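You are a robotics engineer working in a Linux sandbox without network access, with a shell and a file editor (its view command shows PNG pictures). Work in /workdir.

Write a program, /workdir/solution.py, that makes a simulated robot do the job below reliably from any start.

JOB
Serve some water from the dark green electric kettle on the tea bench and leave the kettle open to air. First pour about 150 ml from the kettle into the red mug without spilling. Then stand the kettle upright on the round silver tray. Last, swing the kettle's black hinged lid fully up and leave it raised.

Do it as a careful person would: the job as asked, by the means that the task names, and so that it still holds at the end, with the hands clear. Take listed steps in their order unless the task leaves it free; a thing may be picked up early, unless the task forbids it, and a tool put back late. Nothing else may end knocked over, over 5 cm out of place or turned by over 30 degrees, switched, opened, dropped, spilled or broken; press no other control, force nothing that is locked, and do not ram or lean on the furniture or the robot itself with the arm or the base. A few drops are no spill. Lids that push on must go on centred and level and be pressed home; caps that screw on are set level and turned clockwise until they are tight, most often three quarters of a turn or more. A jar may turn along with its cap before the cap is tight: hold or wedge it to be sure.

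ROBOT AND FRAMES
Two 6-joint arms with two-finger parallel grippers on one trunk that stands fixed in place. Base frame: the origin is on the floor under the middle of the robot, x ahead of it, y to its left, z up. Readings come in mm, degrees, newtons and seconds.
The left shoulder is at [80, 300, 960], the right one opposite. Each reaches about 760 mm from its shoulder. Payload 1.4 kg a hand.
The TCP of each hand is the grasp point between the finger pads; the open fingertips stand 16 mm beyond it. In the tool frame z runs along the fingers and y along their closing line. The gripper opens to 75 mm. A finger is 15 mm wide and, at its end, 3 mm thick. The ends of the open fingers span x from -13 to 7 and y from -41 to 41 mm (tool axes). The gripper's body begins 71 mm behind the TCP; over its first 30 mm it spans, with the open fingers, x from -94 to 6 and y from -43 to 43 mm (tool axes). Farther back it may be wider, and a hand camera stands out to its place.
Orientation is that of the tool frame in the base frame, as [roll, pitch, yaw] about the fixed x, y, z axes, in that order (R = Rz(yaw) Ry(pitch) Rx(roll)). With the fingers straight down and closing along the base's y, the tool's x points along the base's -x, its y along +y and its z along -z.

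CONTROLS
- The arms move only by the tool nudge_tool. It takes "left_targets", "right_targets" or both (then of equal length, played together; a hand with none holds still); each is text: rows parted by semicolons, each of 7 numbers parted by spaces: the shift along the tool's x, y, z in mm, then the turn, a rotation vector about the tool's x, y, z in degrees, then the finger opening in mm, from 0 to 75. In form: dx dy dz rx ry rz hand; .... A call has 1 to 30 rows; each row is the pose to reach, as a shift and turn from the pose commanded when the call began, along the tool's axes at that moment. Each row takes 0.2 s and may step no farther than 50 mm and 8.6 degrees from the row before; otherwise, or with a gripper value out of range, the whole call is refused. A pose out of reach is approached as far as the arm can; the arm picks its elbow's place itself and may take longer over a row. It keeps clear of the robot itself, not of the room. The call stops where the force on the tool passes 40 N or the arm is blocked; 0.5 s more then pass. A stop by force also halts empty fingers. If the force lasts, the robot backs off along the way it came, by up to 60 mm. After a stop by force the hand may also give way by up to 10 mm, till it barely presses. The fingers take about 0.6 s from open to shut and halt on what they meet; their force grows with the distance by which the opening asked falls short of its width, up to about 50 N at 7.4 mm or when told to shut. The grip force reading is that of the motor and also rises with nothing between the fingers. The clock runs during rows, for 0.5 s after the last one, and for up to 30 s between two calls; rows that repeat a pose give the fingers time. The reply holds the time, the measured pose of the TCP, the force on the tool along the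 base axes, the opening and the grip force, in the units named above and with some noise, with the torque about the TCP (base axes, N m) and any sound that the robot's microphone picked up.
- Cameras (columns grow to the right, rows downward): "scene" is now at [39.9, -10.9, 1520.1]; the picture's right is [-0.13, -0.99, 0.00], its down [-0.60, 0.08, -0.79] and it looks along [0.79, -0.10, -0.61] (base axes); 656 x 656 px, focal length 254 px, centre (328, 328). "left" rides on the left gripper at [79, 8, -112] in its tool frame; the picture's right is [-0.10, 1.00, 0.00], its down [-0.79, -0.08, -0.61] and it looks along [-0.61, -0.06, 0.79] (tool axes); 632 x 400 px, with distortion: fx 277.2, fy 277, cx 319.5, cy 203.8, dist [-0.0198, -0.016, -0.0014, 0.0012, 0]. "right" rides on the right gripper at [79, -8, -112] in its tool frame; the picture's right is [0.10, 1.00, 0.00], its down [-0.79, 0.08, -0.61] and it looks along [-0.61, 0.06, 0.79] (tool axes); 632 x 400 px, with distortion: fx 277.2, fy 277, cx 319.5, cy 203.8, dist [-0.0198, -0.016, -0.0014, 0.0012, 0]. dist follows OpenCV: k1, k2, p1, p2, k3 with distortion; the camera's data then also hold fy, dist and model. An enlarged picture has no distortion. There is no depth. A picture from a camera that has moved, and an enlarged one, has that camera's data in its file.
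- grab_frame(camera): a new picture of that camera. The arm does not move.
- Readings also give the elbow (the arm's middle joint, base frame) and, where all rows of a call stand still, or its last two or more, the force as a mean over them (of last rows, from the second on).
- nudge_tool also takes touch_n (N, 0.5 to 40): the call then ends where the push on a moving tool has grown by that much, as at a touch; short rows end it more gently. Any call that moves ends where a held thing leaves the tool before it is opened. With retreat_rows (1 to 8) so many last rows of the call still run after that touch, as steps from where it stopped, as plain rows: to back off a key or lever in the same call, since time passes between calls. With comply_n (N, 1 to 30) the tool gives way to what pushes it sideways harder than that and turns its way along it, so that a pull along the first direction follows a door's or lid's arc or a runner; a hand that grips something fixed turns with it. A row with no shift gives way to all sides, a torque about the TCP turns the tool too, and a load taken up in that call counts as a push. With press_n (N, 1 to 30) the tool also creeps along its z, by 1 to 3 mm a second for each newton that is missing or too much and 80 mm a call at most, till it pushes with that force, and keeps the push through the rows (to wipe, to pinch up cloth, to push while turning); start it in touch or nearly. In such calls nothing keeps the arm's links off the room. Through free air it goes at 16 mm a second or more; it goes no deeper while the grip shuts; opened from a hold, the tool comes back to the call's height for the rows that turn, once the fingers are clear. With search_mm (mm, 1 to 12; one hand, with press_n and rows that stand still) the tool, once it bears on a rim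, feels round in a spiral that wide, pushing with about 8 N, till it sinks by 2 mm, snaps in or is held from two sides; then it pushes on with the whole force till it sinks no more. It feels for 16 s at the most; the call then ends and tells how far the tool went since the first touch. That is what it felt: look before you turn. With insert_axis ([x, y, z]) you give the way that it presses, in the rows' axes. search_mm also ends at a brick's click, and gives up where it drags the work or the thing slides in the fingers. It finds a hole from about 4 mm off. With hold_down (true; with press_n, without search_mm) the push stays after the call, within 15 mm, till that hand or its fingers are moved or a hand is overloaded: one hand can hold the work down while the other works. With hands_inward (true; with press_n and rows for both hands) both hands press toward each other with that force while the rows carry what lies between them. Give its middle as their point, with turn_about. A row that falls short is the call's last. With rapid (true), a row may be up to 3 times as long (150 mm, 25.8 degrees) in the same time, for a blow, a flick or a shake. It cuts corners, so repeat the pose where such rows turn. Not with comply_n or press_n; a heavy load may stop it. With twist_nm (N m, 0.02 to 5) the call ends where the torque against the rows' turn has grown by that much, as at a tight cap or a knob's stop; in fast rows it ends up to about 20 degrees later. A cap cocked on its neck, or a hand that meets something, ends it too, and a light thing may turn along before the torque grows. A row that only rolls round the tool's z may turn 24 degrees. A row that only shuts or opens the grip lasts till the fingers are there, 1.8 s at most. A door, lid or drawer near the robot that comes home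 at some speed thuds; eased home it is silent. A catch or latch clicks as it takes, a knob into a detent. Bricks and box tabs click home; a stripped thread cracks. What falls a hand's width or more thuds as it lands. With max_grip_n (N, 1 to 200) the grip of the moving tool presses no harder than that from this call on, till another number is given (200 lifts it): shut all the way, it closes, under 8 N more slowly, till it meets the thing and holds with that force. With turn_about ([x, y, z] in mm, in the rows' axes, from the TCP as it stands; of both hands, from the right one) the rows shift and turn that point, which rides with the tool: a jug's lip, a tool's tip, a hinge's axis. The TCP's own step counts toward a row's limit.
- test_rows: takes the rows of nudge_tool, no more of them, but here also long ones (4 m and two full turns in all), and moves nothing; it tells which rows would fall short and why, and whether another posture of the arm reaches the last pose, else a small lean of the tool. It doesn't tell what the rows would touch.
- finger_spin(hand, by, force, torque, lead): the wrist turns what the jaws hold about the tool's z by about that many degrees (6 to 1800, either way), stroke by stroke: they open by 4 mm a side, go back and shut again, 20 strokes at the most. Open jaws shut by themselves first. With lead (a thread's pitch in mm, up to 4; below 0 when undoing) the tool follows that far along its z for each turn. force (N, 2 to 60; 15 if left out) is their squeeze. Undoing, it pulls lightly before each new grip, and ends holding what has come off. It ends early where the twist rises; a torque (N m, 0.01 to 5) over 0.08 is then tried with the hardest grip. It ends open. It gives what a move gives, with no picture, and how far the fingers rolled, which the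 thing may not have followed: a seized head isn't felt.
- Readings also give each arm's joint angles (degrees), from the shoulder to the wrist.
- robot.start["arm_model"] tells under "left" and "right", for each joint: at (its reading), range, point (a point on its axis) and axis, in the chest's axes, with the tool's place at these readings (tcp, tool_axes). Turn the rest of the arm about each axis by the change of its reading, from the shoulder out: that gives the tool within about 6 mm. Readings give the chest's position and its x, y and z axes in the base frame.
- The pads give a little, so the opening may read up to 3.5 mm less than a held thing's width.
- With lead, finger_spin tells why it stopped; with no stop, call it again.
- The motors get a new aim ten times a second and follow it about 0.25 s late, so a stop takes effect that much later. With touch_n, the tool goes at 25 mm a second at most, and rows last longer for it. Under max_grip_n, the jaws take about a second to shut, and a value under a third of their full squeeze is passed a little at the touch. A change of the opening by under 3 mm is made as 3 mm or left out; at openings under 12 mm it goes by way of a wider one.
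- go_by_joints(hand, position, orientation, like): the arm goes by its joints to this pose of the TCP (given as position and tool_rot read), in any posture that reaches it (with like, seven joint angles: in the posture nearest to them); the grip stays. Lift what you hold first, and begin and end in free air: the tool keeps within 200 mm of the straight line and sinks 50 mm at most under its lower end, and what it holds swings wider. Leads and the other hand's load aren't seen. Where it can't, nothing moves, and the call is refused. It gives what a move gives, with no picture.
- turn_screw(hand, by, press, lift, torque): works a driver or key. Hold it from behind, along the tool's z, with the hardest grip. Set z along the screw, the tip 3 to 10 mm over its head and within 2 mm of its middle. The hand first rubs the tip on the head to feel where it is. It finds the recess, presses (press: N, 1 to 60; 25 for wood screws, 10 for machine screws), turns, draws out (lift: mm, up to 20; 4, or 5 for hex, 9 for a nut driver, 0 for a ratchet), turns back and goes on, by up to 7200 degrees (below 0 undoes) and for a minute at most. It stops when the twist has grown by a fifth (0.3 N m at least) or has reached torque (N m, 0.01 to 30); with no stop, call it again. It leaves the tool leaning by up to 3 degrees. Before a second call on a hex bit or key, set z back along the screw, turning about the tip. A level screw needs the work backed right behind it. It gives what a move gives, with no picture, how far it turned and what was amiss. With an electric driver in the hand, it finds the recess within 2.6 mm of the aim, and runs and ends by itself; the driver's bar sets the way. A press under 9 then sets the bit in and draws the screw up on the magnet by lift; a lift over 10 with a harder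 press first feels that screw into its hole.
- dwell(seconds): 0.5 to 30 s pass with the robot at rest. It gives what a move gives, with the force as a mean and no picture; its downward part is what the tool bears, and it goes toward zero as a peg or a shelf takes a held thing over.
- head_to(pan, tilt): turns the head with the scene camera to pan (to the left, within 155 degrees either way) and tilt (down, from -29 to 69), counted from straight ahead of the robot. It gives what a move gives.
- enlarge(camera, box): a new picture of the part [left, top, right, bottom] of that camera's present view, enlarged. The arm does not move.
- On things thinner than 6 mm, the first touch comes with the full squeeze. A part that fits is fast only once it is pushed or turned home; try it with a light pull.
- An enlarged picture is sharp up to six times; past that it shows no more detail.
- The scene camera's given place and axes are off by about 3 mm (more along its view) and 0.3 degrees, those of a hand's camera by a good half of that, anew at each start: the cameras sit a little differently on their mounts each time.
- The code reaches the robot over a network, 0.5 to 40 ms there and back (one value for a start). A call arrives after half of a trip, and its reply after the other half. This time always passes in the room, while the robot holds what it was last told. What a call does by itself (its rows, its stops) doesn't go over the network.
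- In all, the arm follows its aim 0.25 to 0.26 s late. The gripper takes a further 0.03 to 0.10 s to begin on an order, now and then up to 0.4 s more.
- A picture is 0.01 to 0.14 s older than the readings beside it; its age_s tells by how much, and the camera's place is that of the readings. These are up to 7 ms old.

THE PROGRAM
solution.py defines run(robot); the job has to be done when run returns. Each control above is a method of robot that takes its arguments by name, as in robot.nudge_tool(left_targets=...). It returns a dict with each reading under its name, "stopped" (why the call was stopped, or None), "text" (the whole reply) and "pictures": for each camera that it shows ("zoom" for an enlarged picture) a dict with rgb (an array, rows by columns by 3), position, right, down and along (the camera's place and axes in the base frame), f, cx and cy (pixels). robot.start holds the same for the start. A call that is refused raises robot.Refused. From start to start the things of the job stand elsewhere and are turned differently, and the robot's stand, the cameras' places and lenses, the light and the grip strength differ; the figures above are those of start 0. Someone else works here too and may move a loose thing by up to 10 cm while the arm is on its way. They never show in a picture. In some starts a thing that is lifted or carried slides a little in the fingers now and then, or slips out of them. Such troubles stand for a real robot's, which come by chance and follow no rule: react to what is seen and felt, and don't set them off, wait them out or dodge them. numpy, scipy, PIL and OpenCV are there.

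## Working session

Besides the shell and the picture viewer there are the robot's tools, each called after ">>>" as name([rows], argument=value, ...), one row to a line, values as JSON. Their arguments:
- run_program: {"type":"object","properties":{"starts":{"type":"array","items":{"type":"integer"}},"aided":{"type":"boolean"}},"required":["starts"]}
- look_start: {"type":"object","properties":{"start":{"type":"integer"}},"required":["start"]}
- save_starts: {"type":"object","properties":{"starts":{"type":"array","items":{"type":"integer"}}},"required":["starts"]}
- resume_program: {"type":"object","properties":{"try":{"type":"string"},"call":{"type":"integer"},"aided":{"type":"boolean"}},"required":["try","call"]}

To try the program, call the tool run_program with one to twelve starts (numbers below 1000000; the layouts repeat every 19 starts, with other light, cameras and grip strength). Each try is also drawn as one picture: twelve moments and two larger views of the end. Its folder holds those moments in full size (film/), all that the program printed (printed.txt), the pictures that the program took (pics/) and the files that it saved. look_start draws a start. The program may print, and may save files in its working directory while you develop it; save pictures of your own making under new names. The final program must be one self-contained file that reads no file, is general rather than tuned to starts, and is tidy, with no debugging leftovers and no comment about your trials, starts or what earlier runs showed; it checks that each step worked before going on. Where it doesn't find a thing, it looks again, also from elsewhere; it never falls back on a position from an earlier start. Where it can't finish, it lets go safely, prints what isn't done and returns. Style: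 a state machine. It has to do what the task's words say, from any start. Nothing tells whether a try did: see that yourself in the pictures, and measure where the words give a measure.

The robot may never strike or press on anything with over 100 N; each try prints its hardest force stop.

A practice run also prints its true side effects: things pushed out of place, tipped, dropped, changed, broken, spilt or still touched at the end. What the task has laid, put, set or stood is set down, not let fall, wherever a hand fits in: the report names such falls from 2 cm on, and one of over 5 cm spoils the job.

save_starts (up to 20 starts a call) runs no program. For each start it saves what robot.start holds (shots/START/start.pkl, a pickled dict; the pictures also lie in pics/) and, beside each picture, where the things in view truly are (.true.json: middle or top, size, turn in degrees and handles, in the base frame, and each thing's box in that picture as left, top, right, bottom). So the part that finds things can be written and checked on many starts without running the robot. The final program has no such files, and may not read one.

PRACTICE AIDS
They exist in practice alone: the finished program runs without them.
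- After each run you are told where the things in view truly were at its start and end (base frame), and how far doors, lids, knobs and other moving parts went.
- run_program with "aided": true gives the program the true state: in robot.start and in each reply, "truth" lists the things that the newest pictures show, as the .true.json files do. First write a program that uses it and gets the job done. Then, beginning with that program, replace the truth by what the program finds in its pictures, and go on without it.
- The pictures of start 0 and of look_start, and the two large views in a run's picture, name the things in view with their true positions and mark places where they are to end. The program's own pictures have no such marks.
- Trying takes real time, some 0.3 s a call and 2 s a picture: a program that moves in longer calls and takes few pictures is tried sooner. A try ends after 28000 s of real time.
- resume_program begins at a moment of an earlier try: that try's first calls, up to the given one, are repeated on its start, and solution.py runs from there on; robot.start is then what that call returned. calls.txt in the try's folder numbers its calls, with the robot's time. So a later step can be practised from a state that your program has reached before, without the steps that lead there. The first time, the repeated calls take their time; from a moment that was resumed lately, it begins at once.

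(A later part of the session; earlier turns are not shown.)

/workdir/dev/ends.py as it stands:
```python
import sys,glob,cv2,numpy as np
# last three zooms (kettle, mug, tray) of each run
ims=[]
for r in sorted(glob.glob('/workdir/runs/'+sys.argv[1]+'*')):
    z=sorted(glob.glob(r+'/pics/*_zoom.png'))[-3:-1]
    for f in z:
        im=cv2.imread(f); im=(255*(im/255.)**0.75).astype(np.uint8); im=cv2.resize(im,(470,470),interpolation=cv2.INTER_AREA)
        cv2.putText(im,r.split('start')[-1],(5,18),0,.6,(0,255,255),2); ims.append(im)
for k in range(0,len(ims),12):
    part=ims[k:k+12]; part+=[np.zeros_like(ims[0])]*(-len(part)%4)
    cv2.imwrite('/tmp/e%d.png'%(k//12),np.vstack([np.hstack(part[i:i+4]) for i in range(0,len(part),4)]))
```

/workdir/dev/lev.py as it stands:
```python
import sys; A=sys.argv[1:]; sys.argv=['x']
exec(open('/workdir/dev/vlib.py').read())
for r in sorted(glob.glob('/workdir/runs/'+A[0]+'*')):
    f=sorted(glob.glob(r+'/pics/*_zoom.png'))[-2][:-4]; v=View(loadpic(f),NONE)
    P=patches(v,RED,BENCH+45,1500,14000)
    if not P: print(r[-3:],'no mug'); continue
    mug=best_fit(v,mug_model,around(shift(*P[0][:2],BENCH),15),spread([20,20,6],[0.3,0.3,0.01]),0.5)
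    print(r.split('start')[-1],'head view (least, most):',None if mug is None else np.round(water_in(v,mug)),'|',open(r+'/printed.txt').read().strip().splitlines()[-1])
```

>>> run_program(starts=[280,281,282,283,284,285,286,287,288,289])

```text
start 280: the program ran to its end; ended at 325 s after 218 calls; force stops 0; side effects: none; picture: runs/059_start280/film.png
truly, at the start (base frame, mm): kettle middle [432.0, 187.0, 1018.0], turned -95.0 degrees; mug middle [411.0, -333.0, 969.0], turned -108.0 degrees; serving tray top [422.0, -88.0, 922.0], turned 5.0 degrees; kettle lid middle [435.0, 215.0, 1119.0], turned to -0.0 degrees (shut 0.0, open 82.0); kettle switch middle [334.0, 171.0, 942.0], turned to -0.0 degrees (shut 0.0, open 14.0); saucer middle [620.0, 280.0, 928.0], turned -115.0 degrees; tokens drawer middle [478.0, -330.0, 764.0], slid to 0.0 (shut 0.0, open 336.0); tea glass middle [610.0, -380.0, 966.0], turned 150.0 degrees; spoons drawer middle [478.0, 121.0, 764.0], slid to 0.0 (shut 0.0, open 336.0); gas knob middle [637.0, 610.0, 962.0], turned to 0.0 degrees (shut 0.0, open 160.0); serving tray middle [422.0, -88.0, 930.0], turned 5.0 degrees; coffee pot middle [693.0, 388.0, 972.0], turned -65.0 degrees
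truly, at the end (base frame, mm): kettle middle [415.0, -115.0, 1022.0], turned -104.0 degrees; mug middle [411.0, -333.0, 969.0], turned -108.0 degrees; serving tray top [422.0, -88.0, 922.0], turned 5.0 degrees; kettle lid middle [411.0, -136.0, 1180.0], turned to 82.0 degrees (shut 0.0, open 82.0); tea glass middle [610.0, -380.0, 966.0], turned 150.0 degrees
truly, parts that move: kettle lid turns from 0 (shut) to 82 (open) degrees: -0 at the start, -0 to 82 on the way, 82 at the end; kettle switch turns from 0 (shut) to 14 (open) degrees: -0 at the start, -0 to -0 on the way, 0 at the end; tokens drawer slides from 0 (shut) to 336 (open) mm: 0 at the start, 0 to 0 on the way, 0 at the end; spoons drawer slides from 0 (shut) to 336 (open) mm: 0 at the start, 0 to 0 on the way, 0 at the end; gas knob turns from 0 (shut) to 160 (open) degrees: 0 at the start, 0 to 0 on the way, 0 at the end; coffee plate dial turns from 0 (shut) to 160 (open) degrees: 0 at the start, 0 to 0 on the way, 0 at the end; coffee plunger slides from 0 (shut) to 12 (open) mm: -0 at the start, -0 to -0 on the way, -0 at the end
Done: about 142 ml poured.

start 281: the program ran to its end; ended at 353 s after 234 calls; force stops 0; side effects: none; picture: runs/059_start281/film.png
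truly, at the start (base frame, mm): kettle middle [453.0, 153.0, 1018.0], turned -178.0 degrees; mug middle [507.0, -266.0, 969.0], turned 60.0 degrees; serving tray top [550.0, -60.0, 922.0], turned 0.0 degrees; kettle lid middle [481.0, 153.0, 1119.0], turned to -0.0 degrees (shut 0.0, open 82.0); kettle switch middle [425.0, 248.0, 942.0], turned to -0.0 degrees (shut 0.0, open 14.0); saucer middle [670.0, 280.0, 928.0], turned -115.0 degrees; spoons drawer middle [528.0, 121.0, 764.0], slid to 0.0 (shut 0.0, open 336.0); tokens drawer middle [528.0, -330.0, 764.0], slid to 0.0 (shut 0.0, open 336.0); tea glass middle [660.0, -380.0, 966.0], turned 150.0 degrees; serving tray middle [550.0, -60.0, 930.0], turned 0.0 degrees
truly, at the end (base frame, mm): kettle middle [536.0, -79.0, 1022.0], turned -116.0 degrees; mug middle [507.0, -266.0, 969.0], turned 60.0 degrees; kettle lid middle [527.0, -99.0, 1180.0], turned to 81.8 degrees (shut 0.0, open 82.0)
truly, parts that move: kettle lid turns from 0 (shut) to 82 (open) degrees: -0 at the start, -0 to 82 on the way, 81.8 at the end; kettle switch turns from 0 (shut) to 14 (open) degrees: -0 at the start, -0 to -0 on the way, 0 at the end; spoons drawer slides from 0 (shut) to 336 (open) mm: 0 at the start, 0 to 0 on the way, 0 at the end; tokens drawer slides from 0 (shut) to 336 (open) mm: 0 at the start, 0 to 0 on the way, 0 at the end; sugar plunger slides from 0 (shut) to 12 (open) mm: -0 at the start, -0 to -0 on the way, -0 at the end; coffee plunger slides from 0 (shut) to 12 (open) mm: -0 at the start, -0 to -0 on the way, -0 at the end; tea plunger slides from 0 (shut) to 12 (open) mm: -0 at the start, -0 to -0 on the way, -0 at the end
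Done: about 143 ml poured.

start 282: the program ran to its end; ended at 315 s after 217 calls; force stops 0; side effects: none; picture: runs/059_start282/film.png
truly, at the start (base frame, mm): kettle middle [550.0, 149.0, 1018.0], turned -90.0 degrees; mug middle [531.0, -296.0, 969.0], turned 67.0 degrees; serving tray top [550.0, -60.0, 922.0], turned 0.0 degrees; kettle lid middle [551.0, 177.0, 1119.0], turned to -0.0 degrees (shut 0.0, open 82.0); kettle switch middle [453.0, 125.0, 942.0], turned to -0.0 degrees (shut 0.0, open 14.0); saucer middle [670.0, 280.0, 928.0], turned -115.0 degrees; spoons drawer middle [528.0, 121.0, 764.0], slid to 0.0 (shut 0.0, open 336.0); tokens drawer middle [528.0, -330.0, 764.0], slid to 0.0 (shut 0.0, open 336.0); tea glass middle [660.0, -380.0, 966.0], turned 150.0 degrees
truly, at the end (base frame, mm): kettle middle [526.0, -97.0, 1022.0], turned -118.0 degrees; mug middle [531.0, -296.0, 969.0], turned 67.0 degrees; serving tray top [550.0, -60.0, 922.0], turned 0.0 degrees; kettle lid middle [516.0, -116.0, 1180.0], turned to 81.9 degrees (shut 0.0, open 82.0)
truly, parts that move: kettle lid turns from 0 (shut) to 82 (open) degrees: -0 at the start, -0 to 82 on the way, 81.9 at the end; kettle switch turns from 0 (shut) to 14 (open) degrees: -0 at the start, -0 to -0 on the way, 0 at the end; spoons drawer slides from 0 (shut) to 336 (open) mm: 0 at the start, 0 to 0 on the way, 0 at the end; tokens drawer slides from 0 (shut) to 336 (open) mm: 0 at the start, 0 to 0 on the way, 0 at the end; coffee plate dial turns from 0 (shut) to 160 (open) degrees: 0 at the start, 0 to 0 on the way, 0 at the end; coffee plunger slides from 0 (shut) to 12 (open) mm: -0 at the start, -0 to -0 on the way, -0 at the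 end; sugar plunger slides from 0 (shut) to 12 (open) mm: -0 at the start, -0 to -0 on the way, -0 at the end; tea plunger slides from 0 (shut) to 12 (open) mm: -0 at the start, -0 to -0 on the way, -0 at the end
Done: about 146 ml poured.

start 283: the program ran to its end; ended at 386 s after 262 calls; force stops 0; side effects: none; picture: runs/059_start283/film.png
truly, at the start (base frame, mm): kettle middle [407.0, 226.0, 1018.0], turned 169.0 degrees; mug middle [473.0, -260.0, 969.0], turned 104.0 degrees; serving tray top [500.0, -60.0, 922.0], turned 0.0 degrees; kettle lid middle [435.0, 220.0, 1119.0], turned to -0.0 degrees (shut 0.0, open 82.0); kettle switch middle [403.0, 326.0, 942.0], turned to -0.0 degrees (shut 0.0, open 14.0); saucer middle [620.0, 280.0, 928.0], turned -115.0 degrees; tokens drawer middle [478.0, -330.0, 764.0], slid to 0.0 (shut 0.0, open 336.0); tea glass middle [610.0, -380.0, 966.0], turned 150.0 degrees; spoons drawer middle [478.0, 121.0, 764.0], slid to 0.0 (shut 0.0, open 336.0); gas knob middle [637.0, 610.0, 962.0], turned to 0.0 degrees (shut 0.0, open 160.0); coffee pot middle [693.0, 388.0, 972.0], turned -65.0 degrees
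truly, at the end (base frame, mm): kettle middle [491.0, -88.0, 1022.0], turned -107.0 degrees; mug middle [473.0, -260.0, 969.0], turned 104.0 degrees; serving tray top [500.0, -60.0, 922.0], turned 0.0 degrees; kettle lid middle [485.0, -109.0, 1180.0], turned to 81.9 degrees (shut 0.0, open 82.0)
truly, parts that move: kettle lid turns from 0 (shut) to 82 (open) degrees: -0 at the start, -0 to 82 on the way, 81.9 at the end; kettle switch turns from 0 (shut) to 14 (open) degrees: -0 at the start, -0 to -0 on the way, 0 at the end; tokens drawer slides from 0 (shut) to 336 (open) mm: 0 at the start, 0 to 0 on the way, 0 at the end; spoons drawer slides from 0 (shut) to 336 (open) mm: 0 at the start, 0 to 0 on the way, 0 at the end; gas knob turns from 0 (shut) to 160 (open) degrees: 0 at the start, 0 to 0 on the way, 0 at the end; tea plunger slides from 0 (shut) to 12 (open) mm: -0 at the start, -0 to -0 on the way, -0 at the end; sugar plunger slides from 0 (shut) to 12 (open) mm: -0 at the start, -0 to -0 on the way, -0 at the end; coffee plunger slides from 0 (shut) to 12 (open) mm: -0 at the start, -0 to -0 on the way, -0 at the end
Done: about 144 ml poured.

start 284: the program ran to its end; ended at 377 s after 256 calls; force stops 0; side effects: none; picture: runs/059_start284/film.png
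truly, at the start (base frame, mm): kettle middle [539.0, 240.0, 1018.0], turned 164.0 degrees; mug middle [575.0, -323.0, 969.0], turned -8.0 degrees; serving tray top [597.0, -14.0, 922.0], turned 171.0 degrees; kettle lid middle [566.0, 231.0, 1119.0], turned to -0.0 degrees (shut 0.0, open 82.0); kettle switch middle [542.0, 339.0, 942.0], turned to -0.0 degrees (shut 0.0, open 14.0); tokens drawer middle [628.0, -330.0, 764.0], slid to 0.0 (shut 0.0, open 336.0); spoons drawer middle [628.0, 121.0, 764.0], slid to 0.0 (shut 0.0, open 336.0); serving tray middle [597.0, -14.0, 930.0], turned 171.0 degrees; saucer middle [770.0, 280.0, 928.0], turned -115.0 degrees
truly, at the end (base frame, mm): kettle middle [573.0, -39.0, 1022.0], turned -121.0 degrees; mug middle [575.0, -323.0, 969.0], turned -8.0 degrees; kettle lid middle [563.0, -58.0, 1180.0], turned to 82.0 degrees (shut 0.0, open 82.0)
truly, parts that move: kettle lid turns from 0 (shut) to 82 (open) degrees: -0 at the start, -0 to 82 on the way, 82 at the end; kettle switch turns from 0 (shut) to 14 (open) degrees: -0 at the start, -0 to -0 on the way, 0 at the end; tokens drawer slides from 0 (shut) to 336 (open) mm: 0 at the start, 0 to 0 on the way, 0 at the end; spoons drawer slides from 0 (shut) to 336 (open) mm: 0 at the start, 0 to 0 on the way, 0 at the end; coffee plate dial turns from 0 (shut) to 160 (open) degrees: 0 at the start, 0 to 0 on the way, 0 at the end; coffee plunger slides from 0 (shut) to 12 (open) mm: -0 at the start, -0 to -0 on the way, -0 at the end; sugar plunger slides from 0 (shut) to 12 (open) mm: -0 at the start, -0 to -0 on the way, -0 at the end
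Done: about 156 ml poured.

start 285: the program ran to its end; ended at 347 s after 241 calls; force stops 0; side effects: none; picture: runs/059_start285/film.png
truly, at the start (base frame, mm): kettle middle [564.0, 151.0, 1018.0], turned -174.0 degrees; mug middle [613.0, -351.0, 969.0], turned 30.0 degrees; serving tray top [531.0, -153.0, 922.0], turned 94.0 degrees; kettle lid middle [592.0, 153.0, 1119.0], turned to -0.0 degrees (shut 0.0, open 82.0); kettle switch middle [531.0, 245.0, 942.0], turned to -0.0 degrees (shut 0.0, open 14.0); serving tray middle [531.0, -153.0, 930.0], turned 94.0 degrees; tokens drawer middle [628.0, -430.0, 764.0], slid to 0.0 (shut 0.0, open 336.0); spoons drawer middle [628.0, 21.0, 764.0], slid to 0.0 (shut 0.0, open 336.0)
truly, at the end (base frame, mm): kettle middle [514.0, -180.0, 1022.0], turned -124.0 degrees; mug middle [613.0, -351.0, 969.0], turned 30.0 degrees; kettle lid middle [503.0, -199.0, 1180.0], turned to 81.9 degrees (shut 0.0, open 82.0); kettle switch middle [421.0, -146.0, 946.0], turned to 0.0 degrees (shut 0.0, open 14.0)
truly, parts that move: kettle lid turns from 0 (shut) to 82 (open) degrees: -0 at the start, -0 to 82 on the way, 81.9 at the end; kettle switch turns from 0 (shut) to 14 (open) degrees: -0 at the start, -0 to -0 on the way, 0 at the end; tokens drawer slides from 0 (shut) to 336 (open) mm: 0 at the start, 0 to 0 on the way, 0 at the end; spoons drawer slides from 0 (shut) to 336 (open) mm: 0 at the start, 0 to 0 on the way, 0 at the end
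Done: about 150 ml poured.

start 286: the program ran to its end; ended at 320 s after 220 calls; force stops 0; side effects: none; picture: runs/059_start286/film.png
truly, at the start (base frame, mm): kettle middle [550.0, 149.0, 1018.0], turned -90.0 degrees; mug middle [531.0, -308.0, 969.0], turned 104.0 degrees; serving tray top [550.0, -60.0, 922.0], turned 0.0 degrees; kettle lid middle [551.0, 177.0, 1119.0], turned to -0.0 degrees (shut 0.0, open 82.0); kettle switch middle [453.0, 125.0, 942.0], turned to -0.0 degrees (shut 0.0, open 14.0); saucer middle [670.0, 280.0, 928.0], turned -115.0 degrees; spoons drawer middle [528.0, 121.0, 764.0], slid to 0.0 (shut 0.0, open 336.0); tokens drawer middle [528.0, -330.0, 764.0], slid to 0.0 (shut 0.0, open 336.0); tea glass middle [660.0, -380.0, 966.0], turned 150.0 degrees; serving tray middle [550.0, -60.0, 930.0], turned 0.0 degrees
truly, at the end (base frame, mm): kettle middle [533.0, -89.0, 1022.0], turned -114.0 degrees; mug middle [531.0, -308.0, 969.0], turned 104.0 degrees; serving tray top [550.0, -60.0, 922.0], turned 0.0 degrees; kettle lid middle [524.0, -109.0, 1180.0], turned to 82.0 degrees (shut 0.0, open 82.0)
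truly, parts that move: kettle lid turns from 0 (shut) to 82 (open) degrees: -0 at the start, -0 to 82 on the way, 82 at the end; kettle switch turns from 0 (shut) to 14 (open) degrees: -0 at the start, -0 to -0 on the way, 0 at the end; spoons drawer slides from 0 (shut) to 336 (open) mm: 0 at the start, 0 to 0 on the way, 0 at the end; tokens drawer slides from 0 (shut) to 336 (open) mm: 0 at the start, 0 to 0 on the way, 0 at the end; coffee plate dial turns from 0 (shut) to 160 (open) degrees: 0 at the start, 0 to 0 on the way, 0 at the end; coffee plunger slides from 0 (shut) to 12 (open) mm: -0 at the start, -0 to -0 on the way, -0 at the end; sugar plunger slides from 0 (shut) to 12 (open) mm: -0 at the start, -0 to -0 on the way, -0 at the end; tea plunger slides from 0 (shut) to 12 (open) mm: -0 at the start, -0 to -0 on the way, -0 at the end
Done: about 151 ml poured.

start 287: the program ran to its end; ended at 316 s after 210 calls; force stops 0; side effects: none; picture: runs/059_start287/film.png
truly, at the start (base frame, mm): kettle middle [568.0, 227.0, 1018.0], turned -88.0 degrees; mug middle [620.0, -337.0, 969.0], turned -106.0 degrees; serving tray top [572.0, -102.0, 922.0], turned 88.0 degrees; kettle lid middle [568.0, 255.0, 1119.0], turned to -0.0 degrees (shut 0.0, open 82.0); kettle switch middle [472.0, 200.0, 942.0], turned to -0.0 degrees (shut 0.0, open 14.0); serving tray middle [572.0, -102.0, 930.0], turned 88.0 degrees; tokens drawer middle [628.0, -330.0, 764.0], slid to 0.0 (shut 0.0, open 336.0); spoons drawer middle [628.0, 121.0, 764.0], slid to 0.0 (shut 0.0, open 336.0)
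truly, at the end (base frame, mm): kettle middle [542.0, -126.0, 1022.0], turned -124.0 degrees; mug middle [620.0, -337.0, 969.0], turned -106.0 degrees; kettle lid middle [530.0, -145.0, 1180.0], turned to 81.9 degrees (shut 0.0, open 82.0)
truly, parts that move: kettle lid turns from 0 (shut) to 82 (open) degrees: -0 at the start, -0 to 82 on the way, 81.9 at the end; kettle switch turns from 0 (shut) to 14 (open) degrees: -0 at the start, -0 to -0 on the way, 0 at the end; tokens drawer slides from 0 (shut) to 336 (open) mm: 0 at the start, 0 to 0 on the way, 0 at the end; spoons drawer slides from 0 (shut) to 336 (open) mm: 0 at the start, 0 to 0 on the way, 0 at the end; coffee plate dial turns from 0 (shut) to 160 (open) degrees: 0 at the start, 0 to 0 on the way, 0 at the end; coffee plunger slides from 0 (shut) to 12 (open) mm: -0 at the start, -0 to -0 on the way, -0 at the end
Done: about 141 ml poured.

start 288: the program ran to its end; ended at 357 s after 245 calls; force stops 0; side effects: none; picture: runs/059_start288/film.png
truly, at the start (base frame, mm): kettle middle [595.0, 215.0, 1018.0], turned -179.0 degrees; mug middle [638.0, -206.0, 969.0], turned -165.0 degrees; serving tray top [611.0, -8.0, 922.0], turned 88.0 degrees; kettle lid middle [623.0, 214.0, 1119.0], turned to -0.0 degrees (shut 0.0, open 82.0); kettle switch middle [569.0, 311.0, 942.0], turned to -0.0 degrees (shut 0.0, open 14.0); tokens drawer middle [628.0, -230.0, 764.0], slid to 0.0 (shut 0.0, open 336.0); spoons drawer middle [628.0, 221.0, 764.0], slid to 0.0 (shut 0.0, open 336.0); serving tray middle [611.0, -8.0, 930.0], turned 88.0 degrees
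truly, at the end (base frame, mm): kettle middle [594.0, -33.0, 1022.0], turned -122.0 degrees; mug middle [638.0, -206.0, 969.0], turned -165.0 degrees; kettle lid middle [582.0, -52.0, 1180.0], turned to 82.0 degrees (shut 0.0, open 82.0)
truly, parts that move: kettle lid turns from 0 (shut) to 82 (open) degrees: -0 at the start, -0 to 82 on the way, 82 at the end; kettle switch turns from 0 (shut) to 14 (open) degrees: -0 at the start, -0 to -0 on the way, 0 at the end; tokens drawer slides from 0 (shut) to 336 (open) mm: 0 at the start, 0 to 0 on the way, 0 at the end; spoons drawer slides from 0 (shut) to 336 (open) mm: 0 at the start, 0 to 0 on the way, 0 at the end; mill crank turns from 0 (shut) to 360 (open) degrees: -0 at the start, -0 to -0 on the way, -0 at the end; sugar plunger slides from 0 (shut) to 12 (open) mm: -0 at the start, -0 to -0 on the way, -0 at the end; coffee plunger slides from 0 (shut) to 12 (open) mm: -0 at the start, -0 to -0 on the way, -0 at the end; tea plunger slides from 0 (shut) to 12 (open) mm: -0 at the start, -0 to -0 on the way, -0 at the end
Done: about 156 ml poured.

start 289: the program ran to its end; ended at 420 s after 280 calls; force stops 0; side effects: none; picture: runs/059_start289/film.png
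truly, at the start (base frame, mm): kettle middle [502.0, 183.0, 1018.0], turned 91.0 degrees; mug middle [565.0, -303.0, 969.0], turned -91.0 degrees; serving tray top [550.0, -60.0, 922.0], turned 0.0 degrees; kettle lid middle [501.0, 155.0, 1119.0], turned to -0.0 degrees (shut 0.0, open 82.0); kettle switch middle [598.0, 209.0, 942.0], turned to -0.0 degrees (shut 0.0, open 14.0); saucer middle [670.0, 280.0, 928.0], turned -115.0 degrees; spoons drawer middle [528.0, 121.0, 764.0], slid to 0.0 (shut 0.0, open 336.0); tokens drawer middle [528.0, -330.0, 764.0], slid to 0.0 (shut 0.0, open 336.0); tea glass middle [660.0, -380.0, 966.0], turned 150.0 degrees; serving tray middle [550.0, -60.0, 930.0], turned 0.0 degrees
truly, at the end (base frame, mm): kettle middle [532.0, -88.0, 1022.0], turned -122.0 degrees; mug middle [565.0, -303.0, 969.0], turned -91.0 degrees; serving tray top [550.0, -60.0, 922.0], turned 0.0 degrees; kettle lid middle [521.0, -107.0, 1180.0], turned to 82.0 degrees (shut 0.0, open 82.0)
truly, parts that move: kettle lid turns from 0 (shut) to 82 (open) degrees: -0 at the start, -0 to 82 on the way, 82 at the end; kettle switch turns from 0 (shut) to 14 (open) degrees: -0 at the start, -0 to -0 on the way, 0 at the end; spoons drawer slides from 0 (shut) to 336 (open) mm: 0 at the start, 0 to 0 on the way, 0 at the end; tokens drawer slides from 0 (shut) to 336 (open) mm: 0 at the start, 0 to 0 on the way, 0 at the end; gas knob turns from 0 (shut) to 160 (open) degrees: 0 at the start, 0 to 0 on the way, 0 at the end; coffee plate dial turns from 0 (shut) to 160 (open) degrees: 0 at the start, 0 to 0 on the way, 0 at the end; mill crank turns from 0 (shut) to 360 (open) degrees: -0 at the start, -0 to -0 on the way, -0 at the end; sugar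 plunger slides from 0 (shut) to 12 (open) mm: -0 at the start, -0 to -0 on the way, -0 at the end
Done: about 142 ml poured.
```

```bash
cd /workdir && cat dev/mugs.py; python3 dev/mugs.py 059 && cp /tmp/m.png /tmp/mugs.png; python3 dev/lev.py 059; python3 dev/ends.py 059; grep -H Trouble runs/059*/printed.txt
```

```text
import sys; A=sys.argv[1:]; sys.argv=['x']
exec(open('/workdir/dev/vlib.py').read())
ims=[]
for a in A:
  for r in sorted(glob.glob('/workdir/runs/'+a+'*')):
    f=sorted(glob.glob(r+'/pics/*_zoom.png'))[-2][:-4]; p=loadpic(f); v=View(p,NONE)
    P=patches(v,RED,BENCH+45,1500,14000)
    mug=best_fit(v,mug_model,around(shift(*P[0][:2],BENCH),15),spread([20,20,6],[0.3,0.3,0.01]),0.5)
    c=v.project(apply(mug,MUG_HEIGHT*UP*0.8)); s=3; h=int(62*v.f/np.linalg.norm(mug[:3,3]-v.frame[:3,3]))
    x0,y0=int(c[0]-h),int(c[1]-h)
    im=cv2.resize((255*(p['rgb']/255.)**0.7).astype(np.uint8)[y0:y0+2*h,x0:x0+2*h,::-1],(380,380),interpolation=cv2.INTER_CUBIC); s=380/(2*h)
    eye=apply(inv(mug),v.frame[:3,3]); z=MUG_HEIGHT-MUG_DEPTH+150/ML_PER_MM
    for u,w in v.project(apply(mug,ring(MUG_BORE,z,bearing(eye)+140,bearing(eye)+220)))[::4]:
        cv2.circle(im,(int((u-x0+.5)*s),int((w-y0+.5)*s)),1,(0,255,255),-1)
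    cv2.putText(im,'%s %s'%(r[-3:],np.round(water_in(v,mug))),(5,20),0,.6,(255,255,0),2)
    ims.append(im)
sheet(ims,5,380)
280 head view (least, most): [149. 149.] | Done: about 142 ml poured.
281 head view (least, most): [150. 150.] | Done: about 143 ml poured.
282 head view (least, most): [ 0. inf] | Done: about 146 ml poured.
283 head view (least, most): [ 0. inf] | Done: about 144 ml poured.
284 head view (least, most): [156. 156.] | Done: about 156 ml poured.
285 head view (least, most): [ 0. inf] | Done: about 150 ml poured.
286 head view (least, most): [151. 151.] | Done: about 151 ml poured.
287 head view (least, most): [  0. 172.] | Done: about 141 ml poured.
288 head view (least, most): [158. 158.] | Done: about 156 ml poured.
289 head view (least, most): [ 0. inf] | Done: about 142 ml poured.
```

View /tmp/mugs.png

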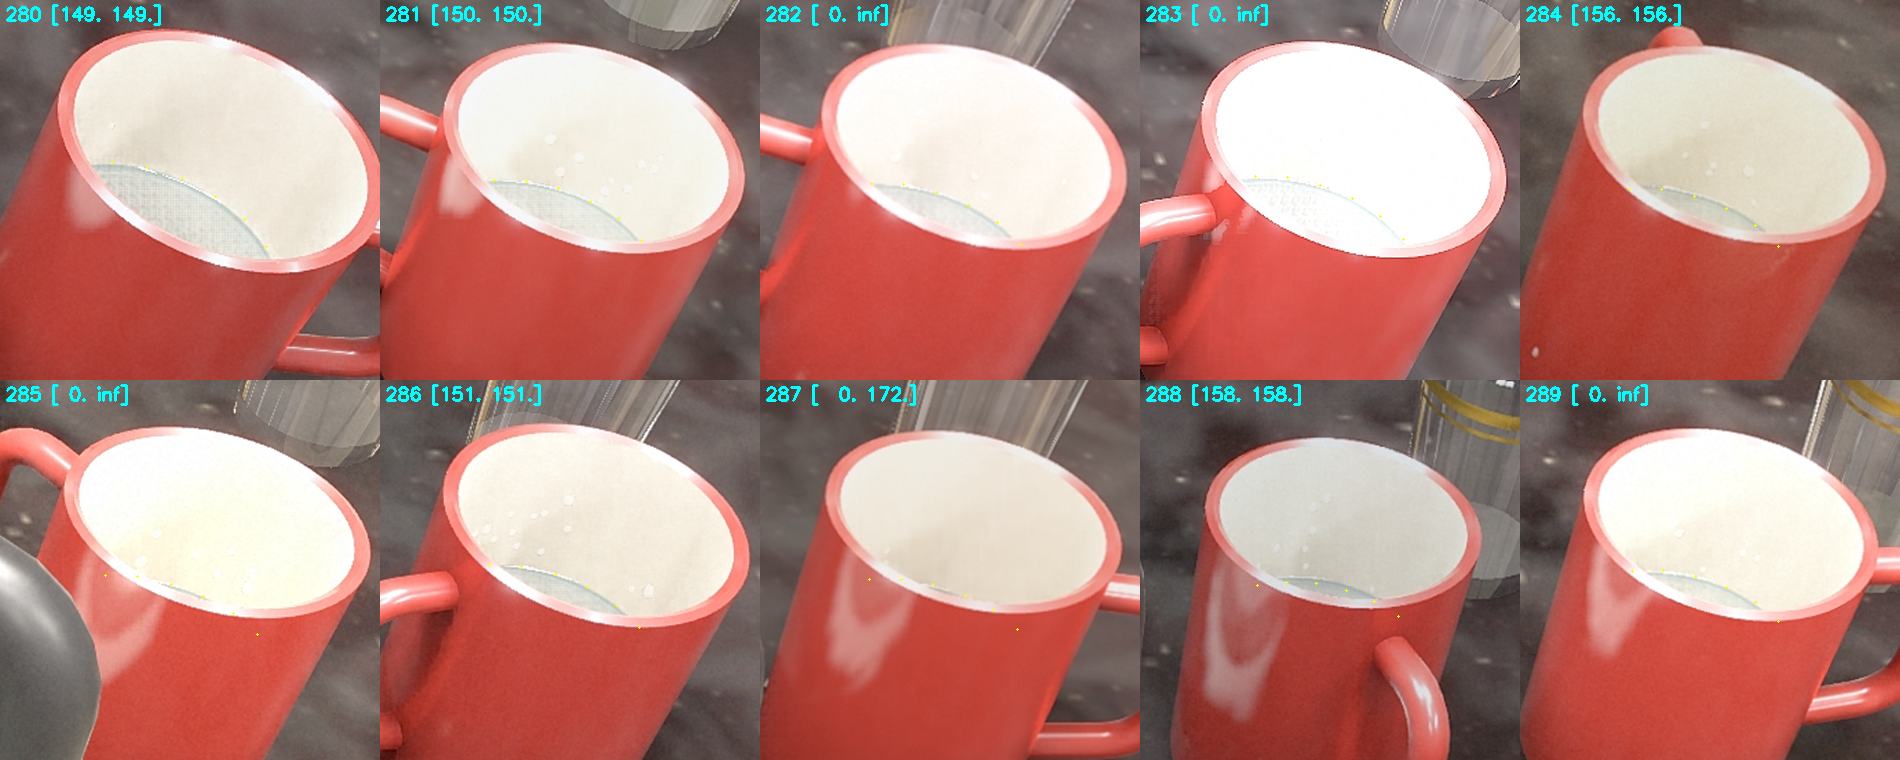

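```bash
cd /workdir && python3 dev/tight.py 059 | tail -30
```

```text
059_start280 steps [ 1  1  1  1  1  1  1  1  2  1  2  2  1  2  2  1 15 15 15 14 15 15] p97 221 252 last [144. 144.]
059_start281 steps [ 1  0  1  0  0  1  1  1  1  1  1  1  1  1  1  1 15 14 14 14 14 14] p97 255 255 last [143. 143.]
059_start282 steps [ 0  1  1  0  0  0  1  1  1  1  1  1  1  1  1  1  1  1 14 14 14 14 13 13 14] p97 226 255 last [147. 147.]
059_start283 steps [ 1  1  1  1  1  1  1  1  1  1  1  2  1  2  2  2 13 12 13 14 14 13 13] p97 220 255 last [143. 143.]
059_start284 steps [ 1  1  1  1  1  1  1  1  1  1  1  1  2  1  1  1 14 14 14 14 15 16 16 16] p97 239 255 last [156. 156.]
059_start285 steps [ 1  1  1  1  1  1  1  1  1  1  1  1  1  1  1  1  1 12 12 14 15 16 16 16 17] p97 185 230 last [150. 150.]
059_start286 steps [ 1  1  1  1  1  1  1  1  1  1  1  2  1  2  1  1  2  2 14 14 14 14 15 16 15 15] p97 211 254 last [151. 151.]
059_start287 steps [ 1  1  1  1  1  1  1  1  1  1  1  1  1  1  1  1  1  1 13 13 13 13 13 13] p97 219 254 last [138. 138.]
059_start288 steps [ 0  0  0  0  0  0  0  1  1  1  1  1  1  1  1  1  9 13 14 13 15 15 15 15 15] p97 215 255 last [156. 156.]
059_start289 steps [ 1  1  1  1  1  1  1  2  1  1  2  1  1  2  2  2  2 10 14 14 14 15 15 15] p97 203 254 last [142. 142.]
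```

View /tmp/m.png

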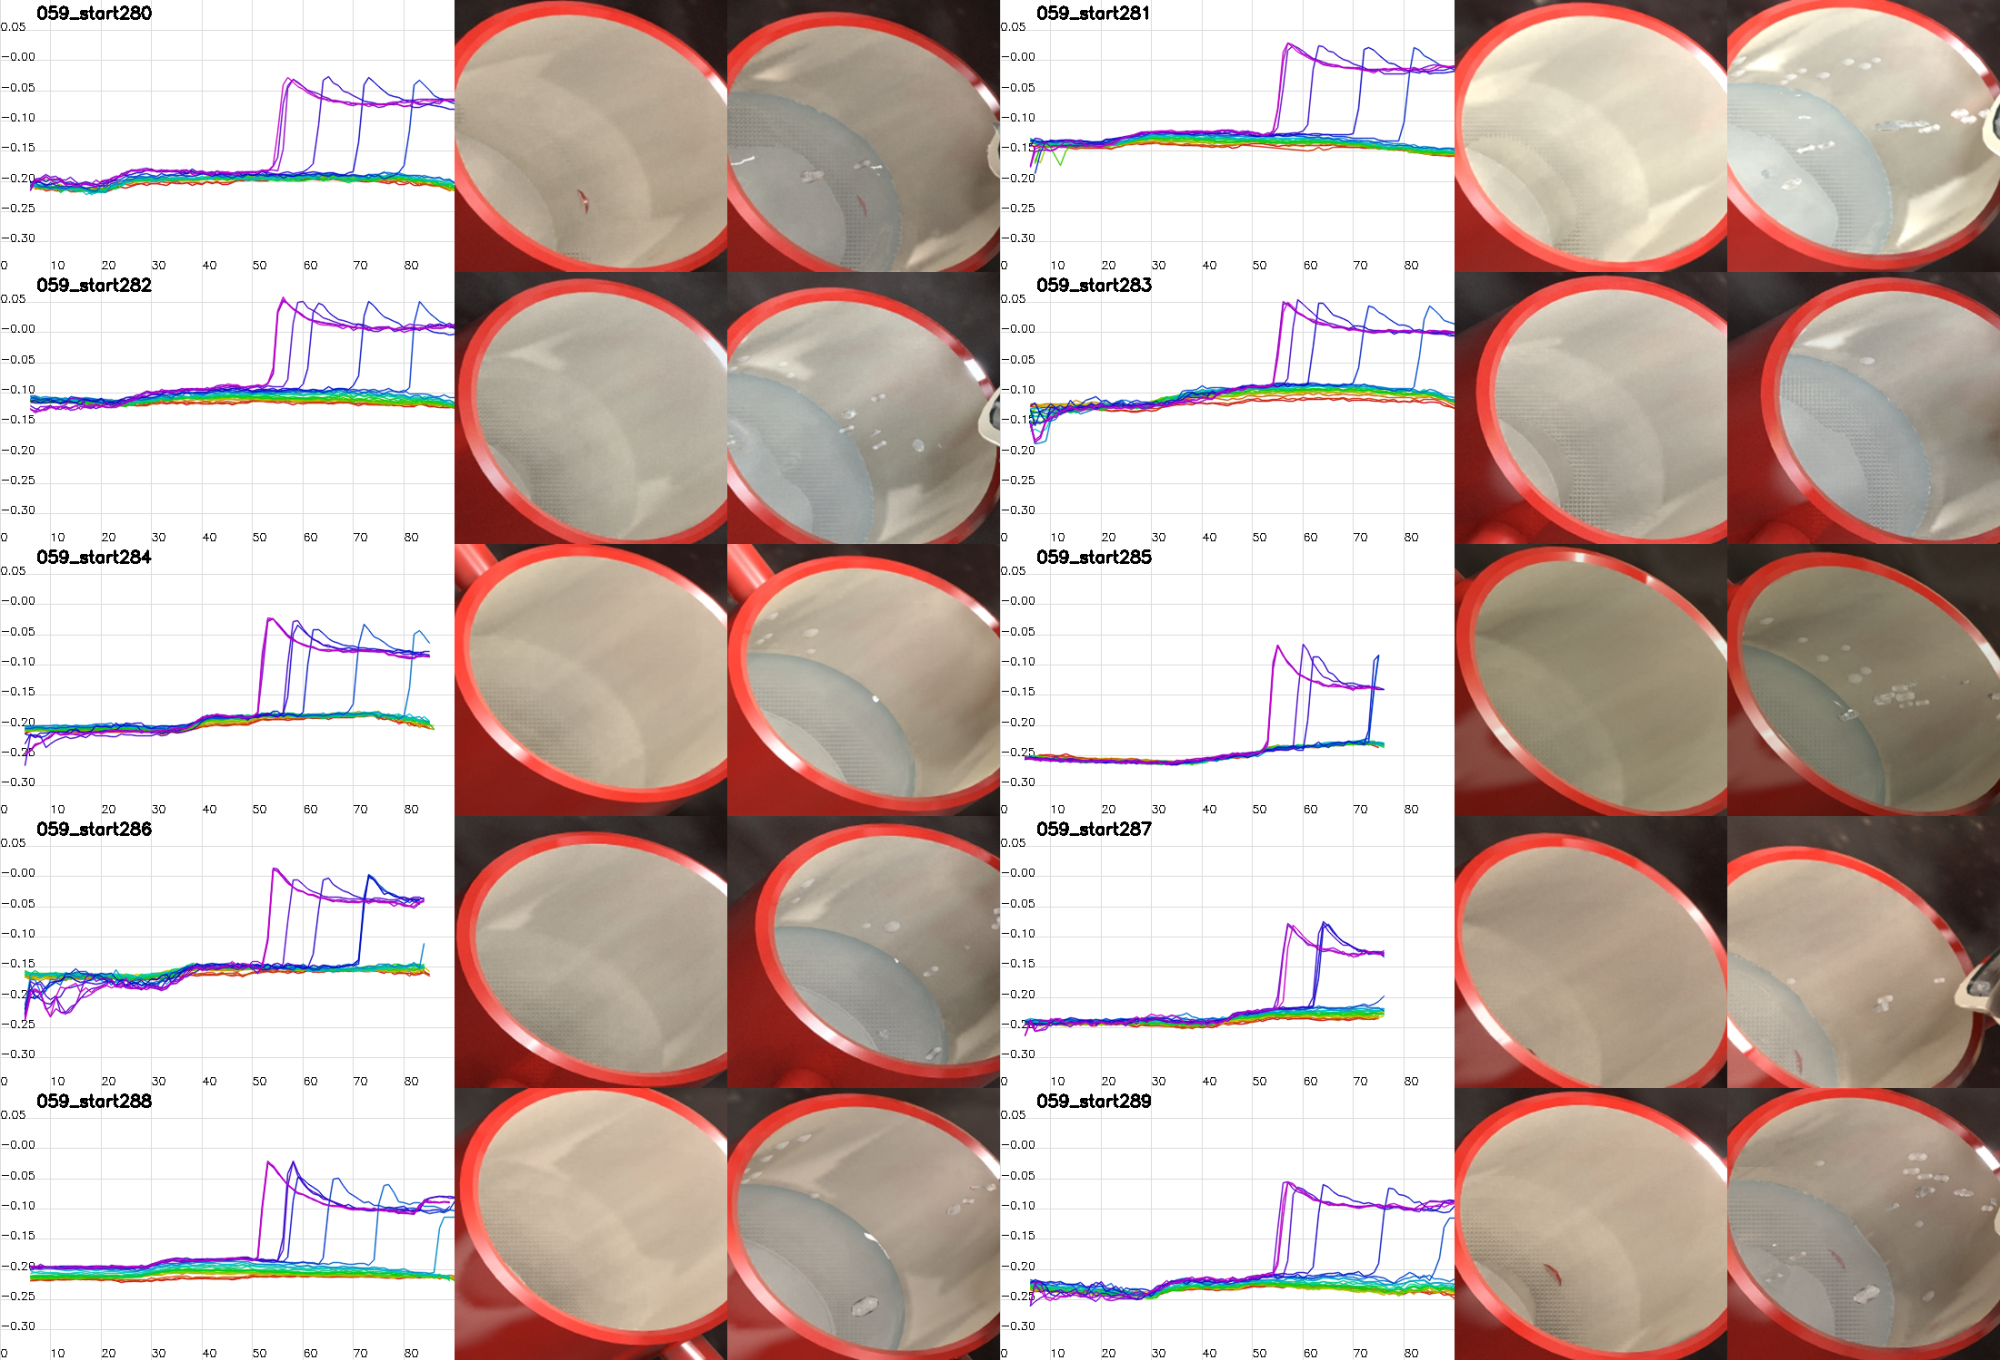

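View /tmp/e0.png

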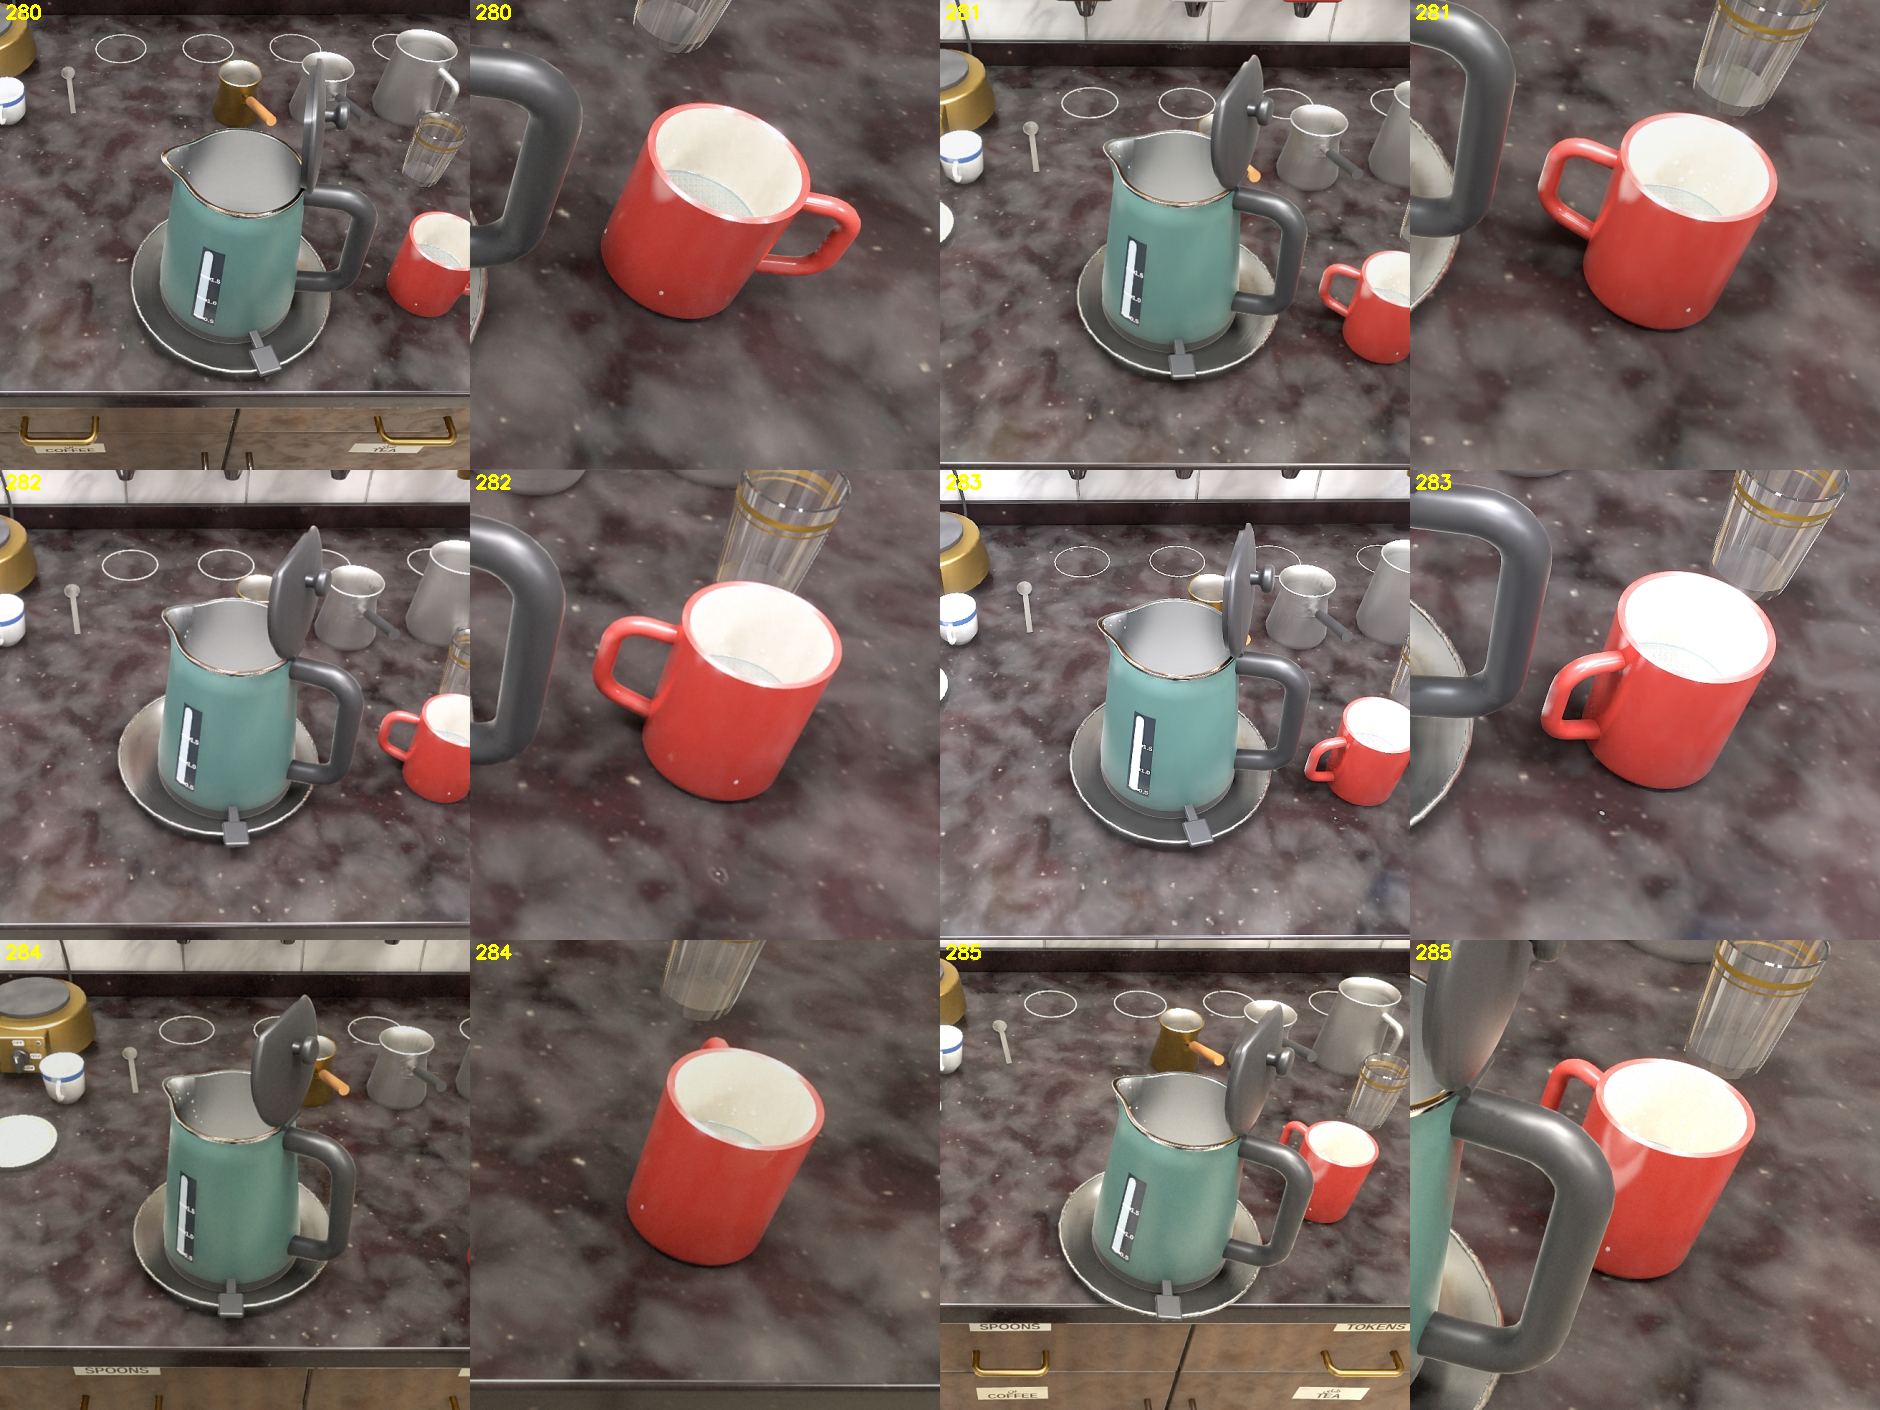

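View /tmp/e1.png

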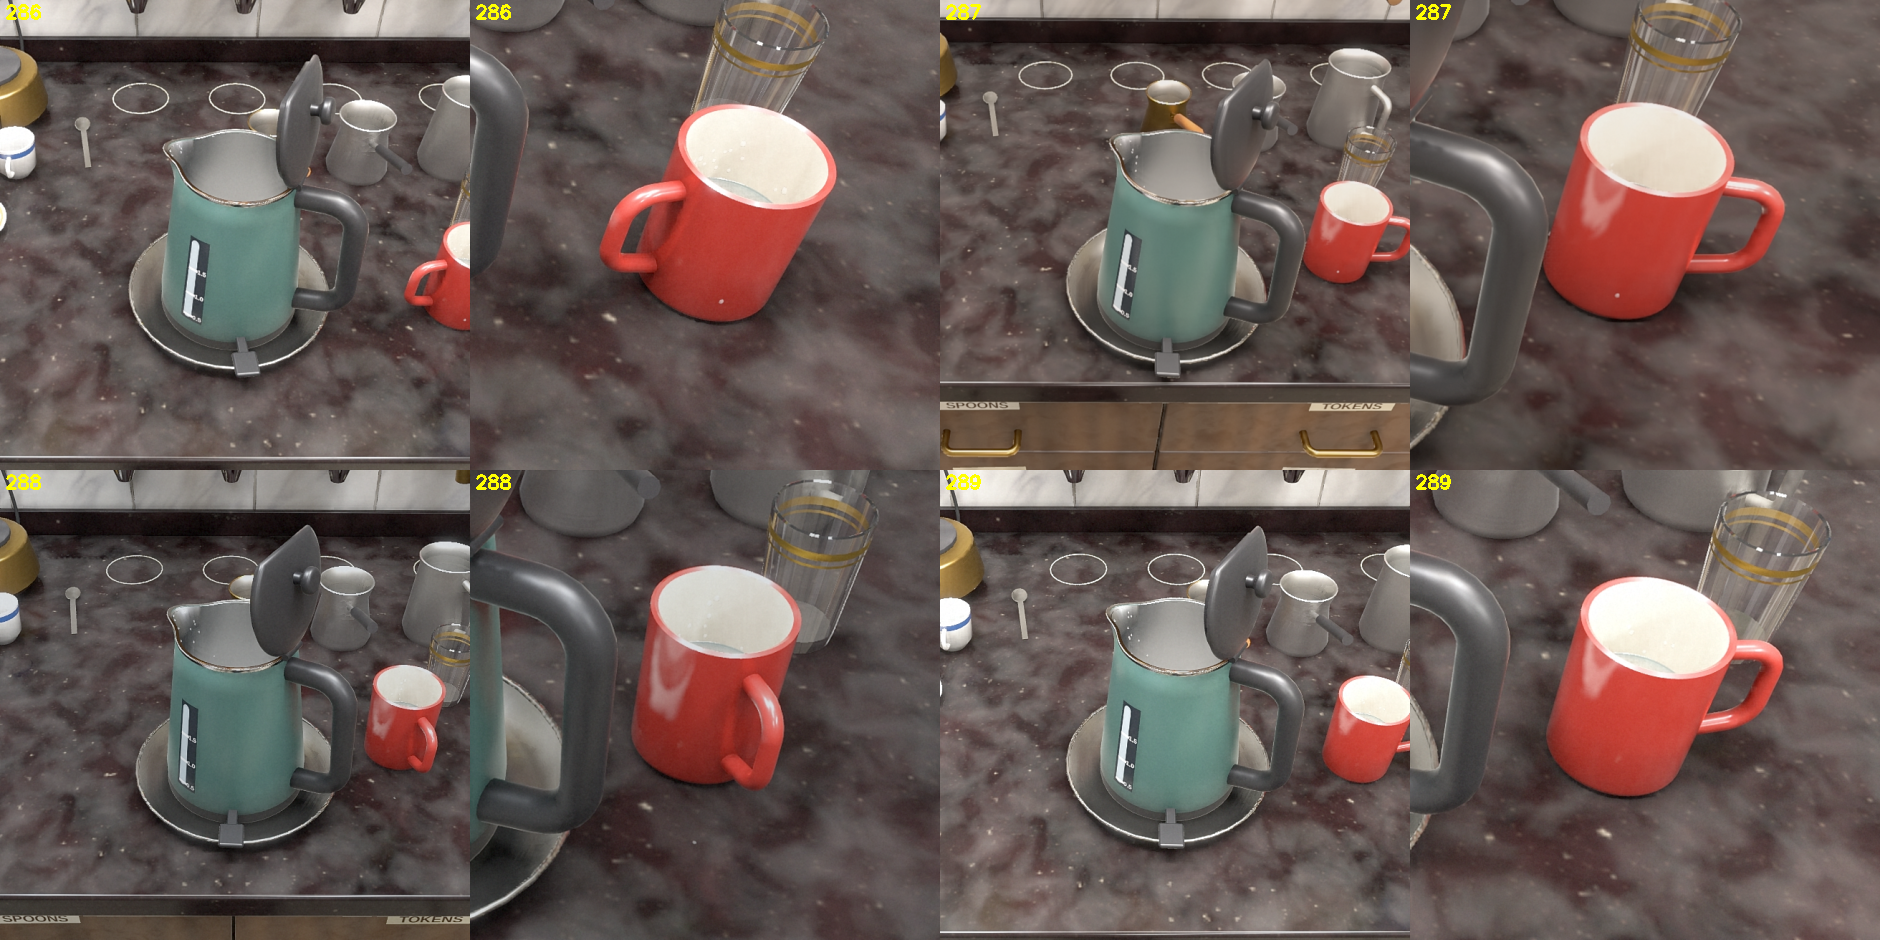

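```bash
cd /workdir && cp solution.py final_059.py && cp -r src src_059
```

```text
(no output)
```

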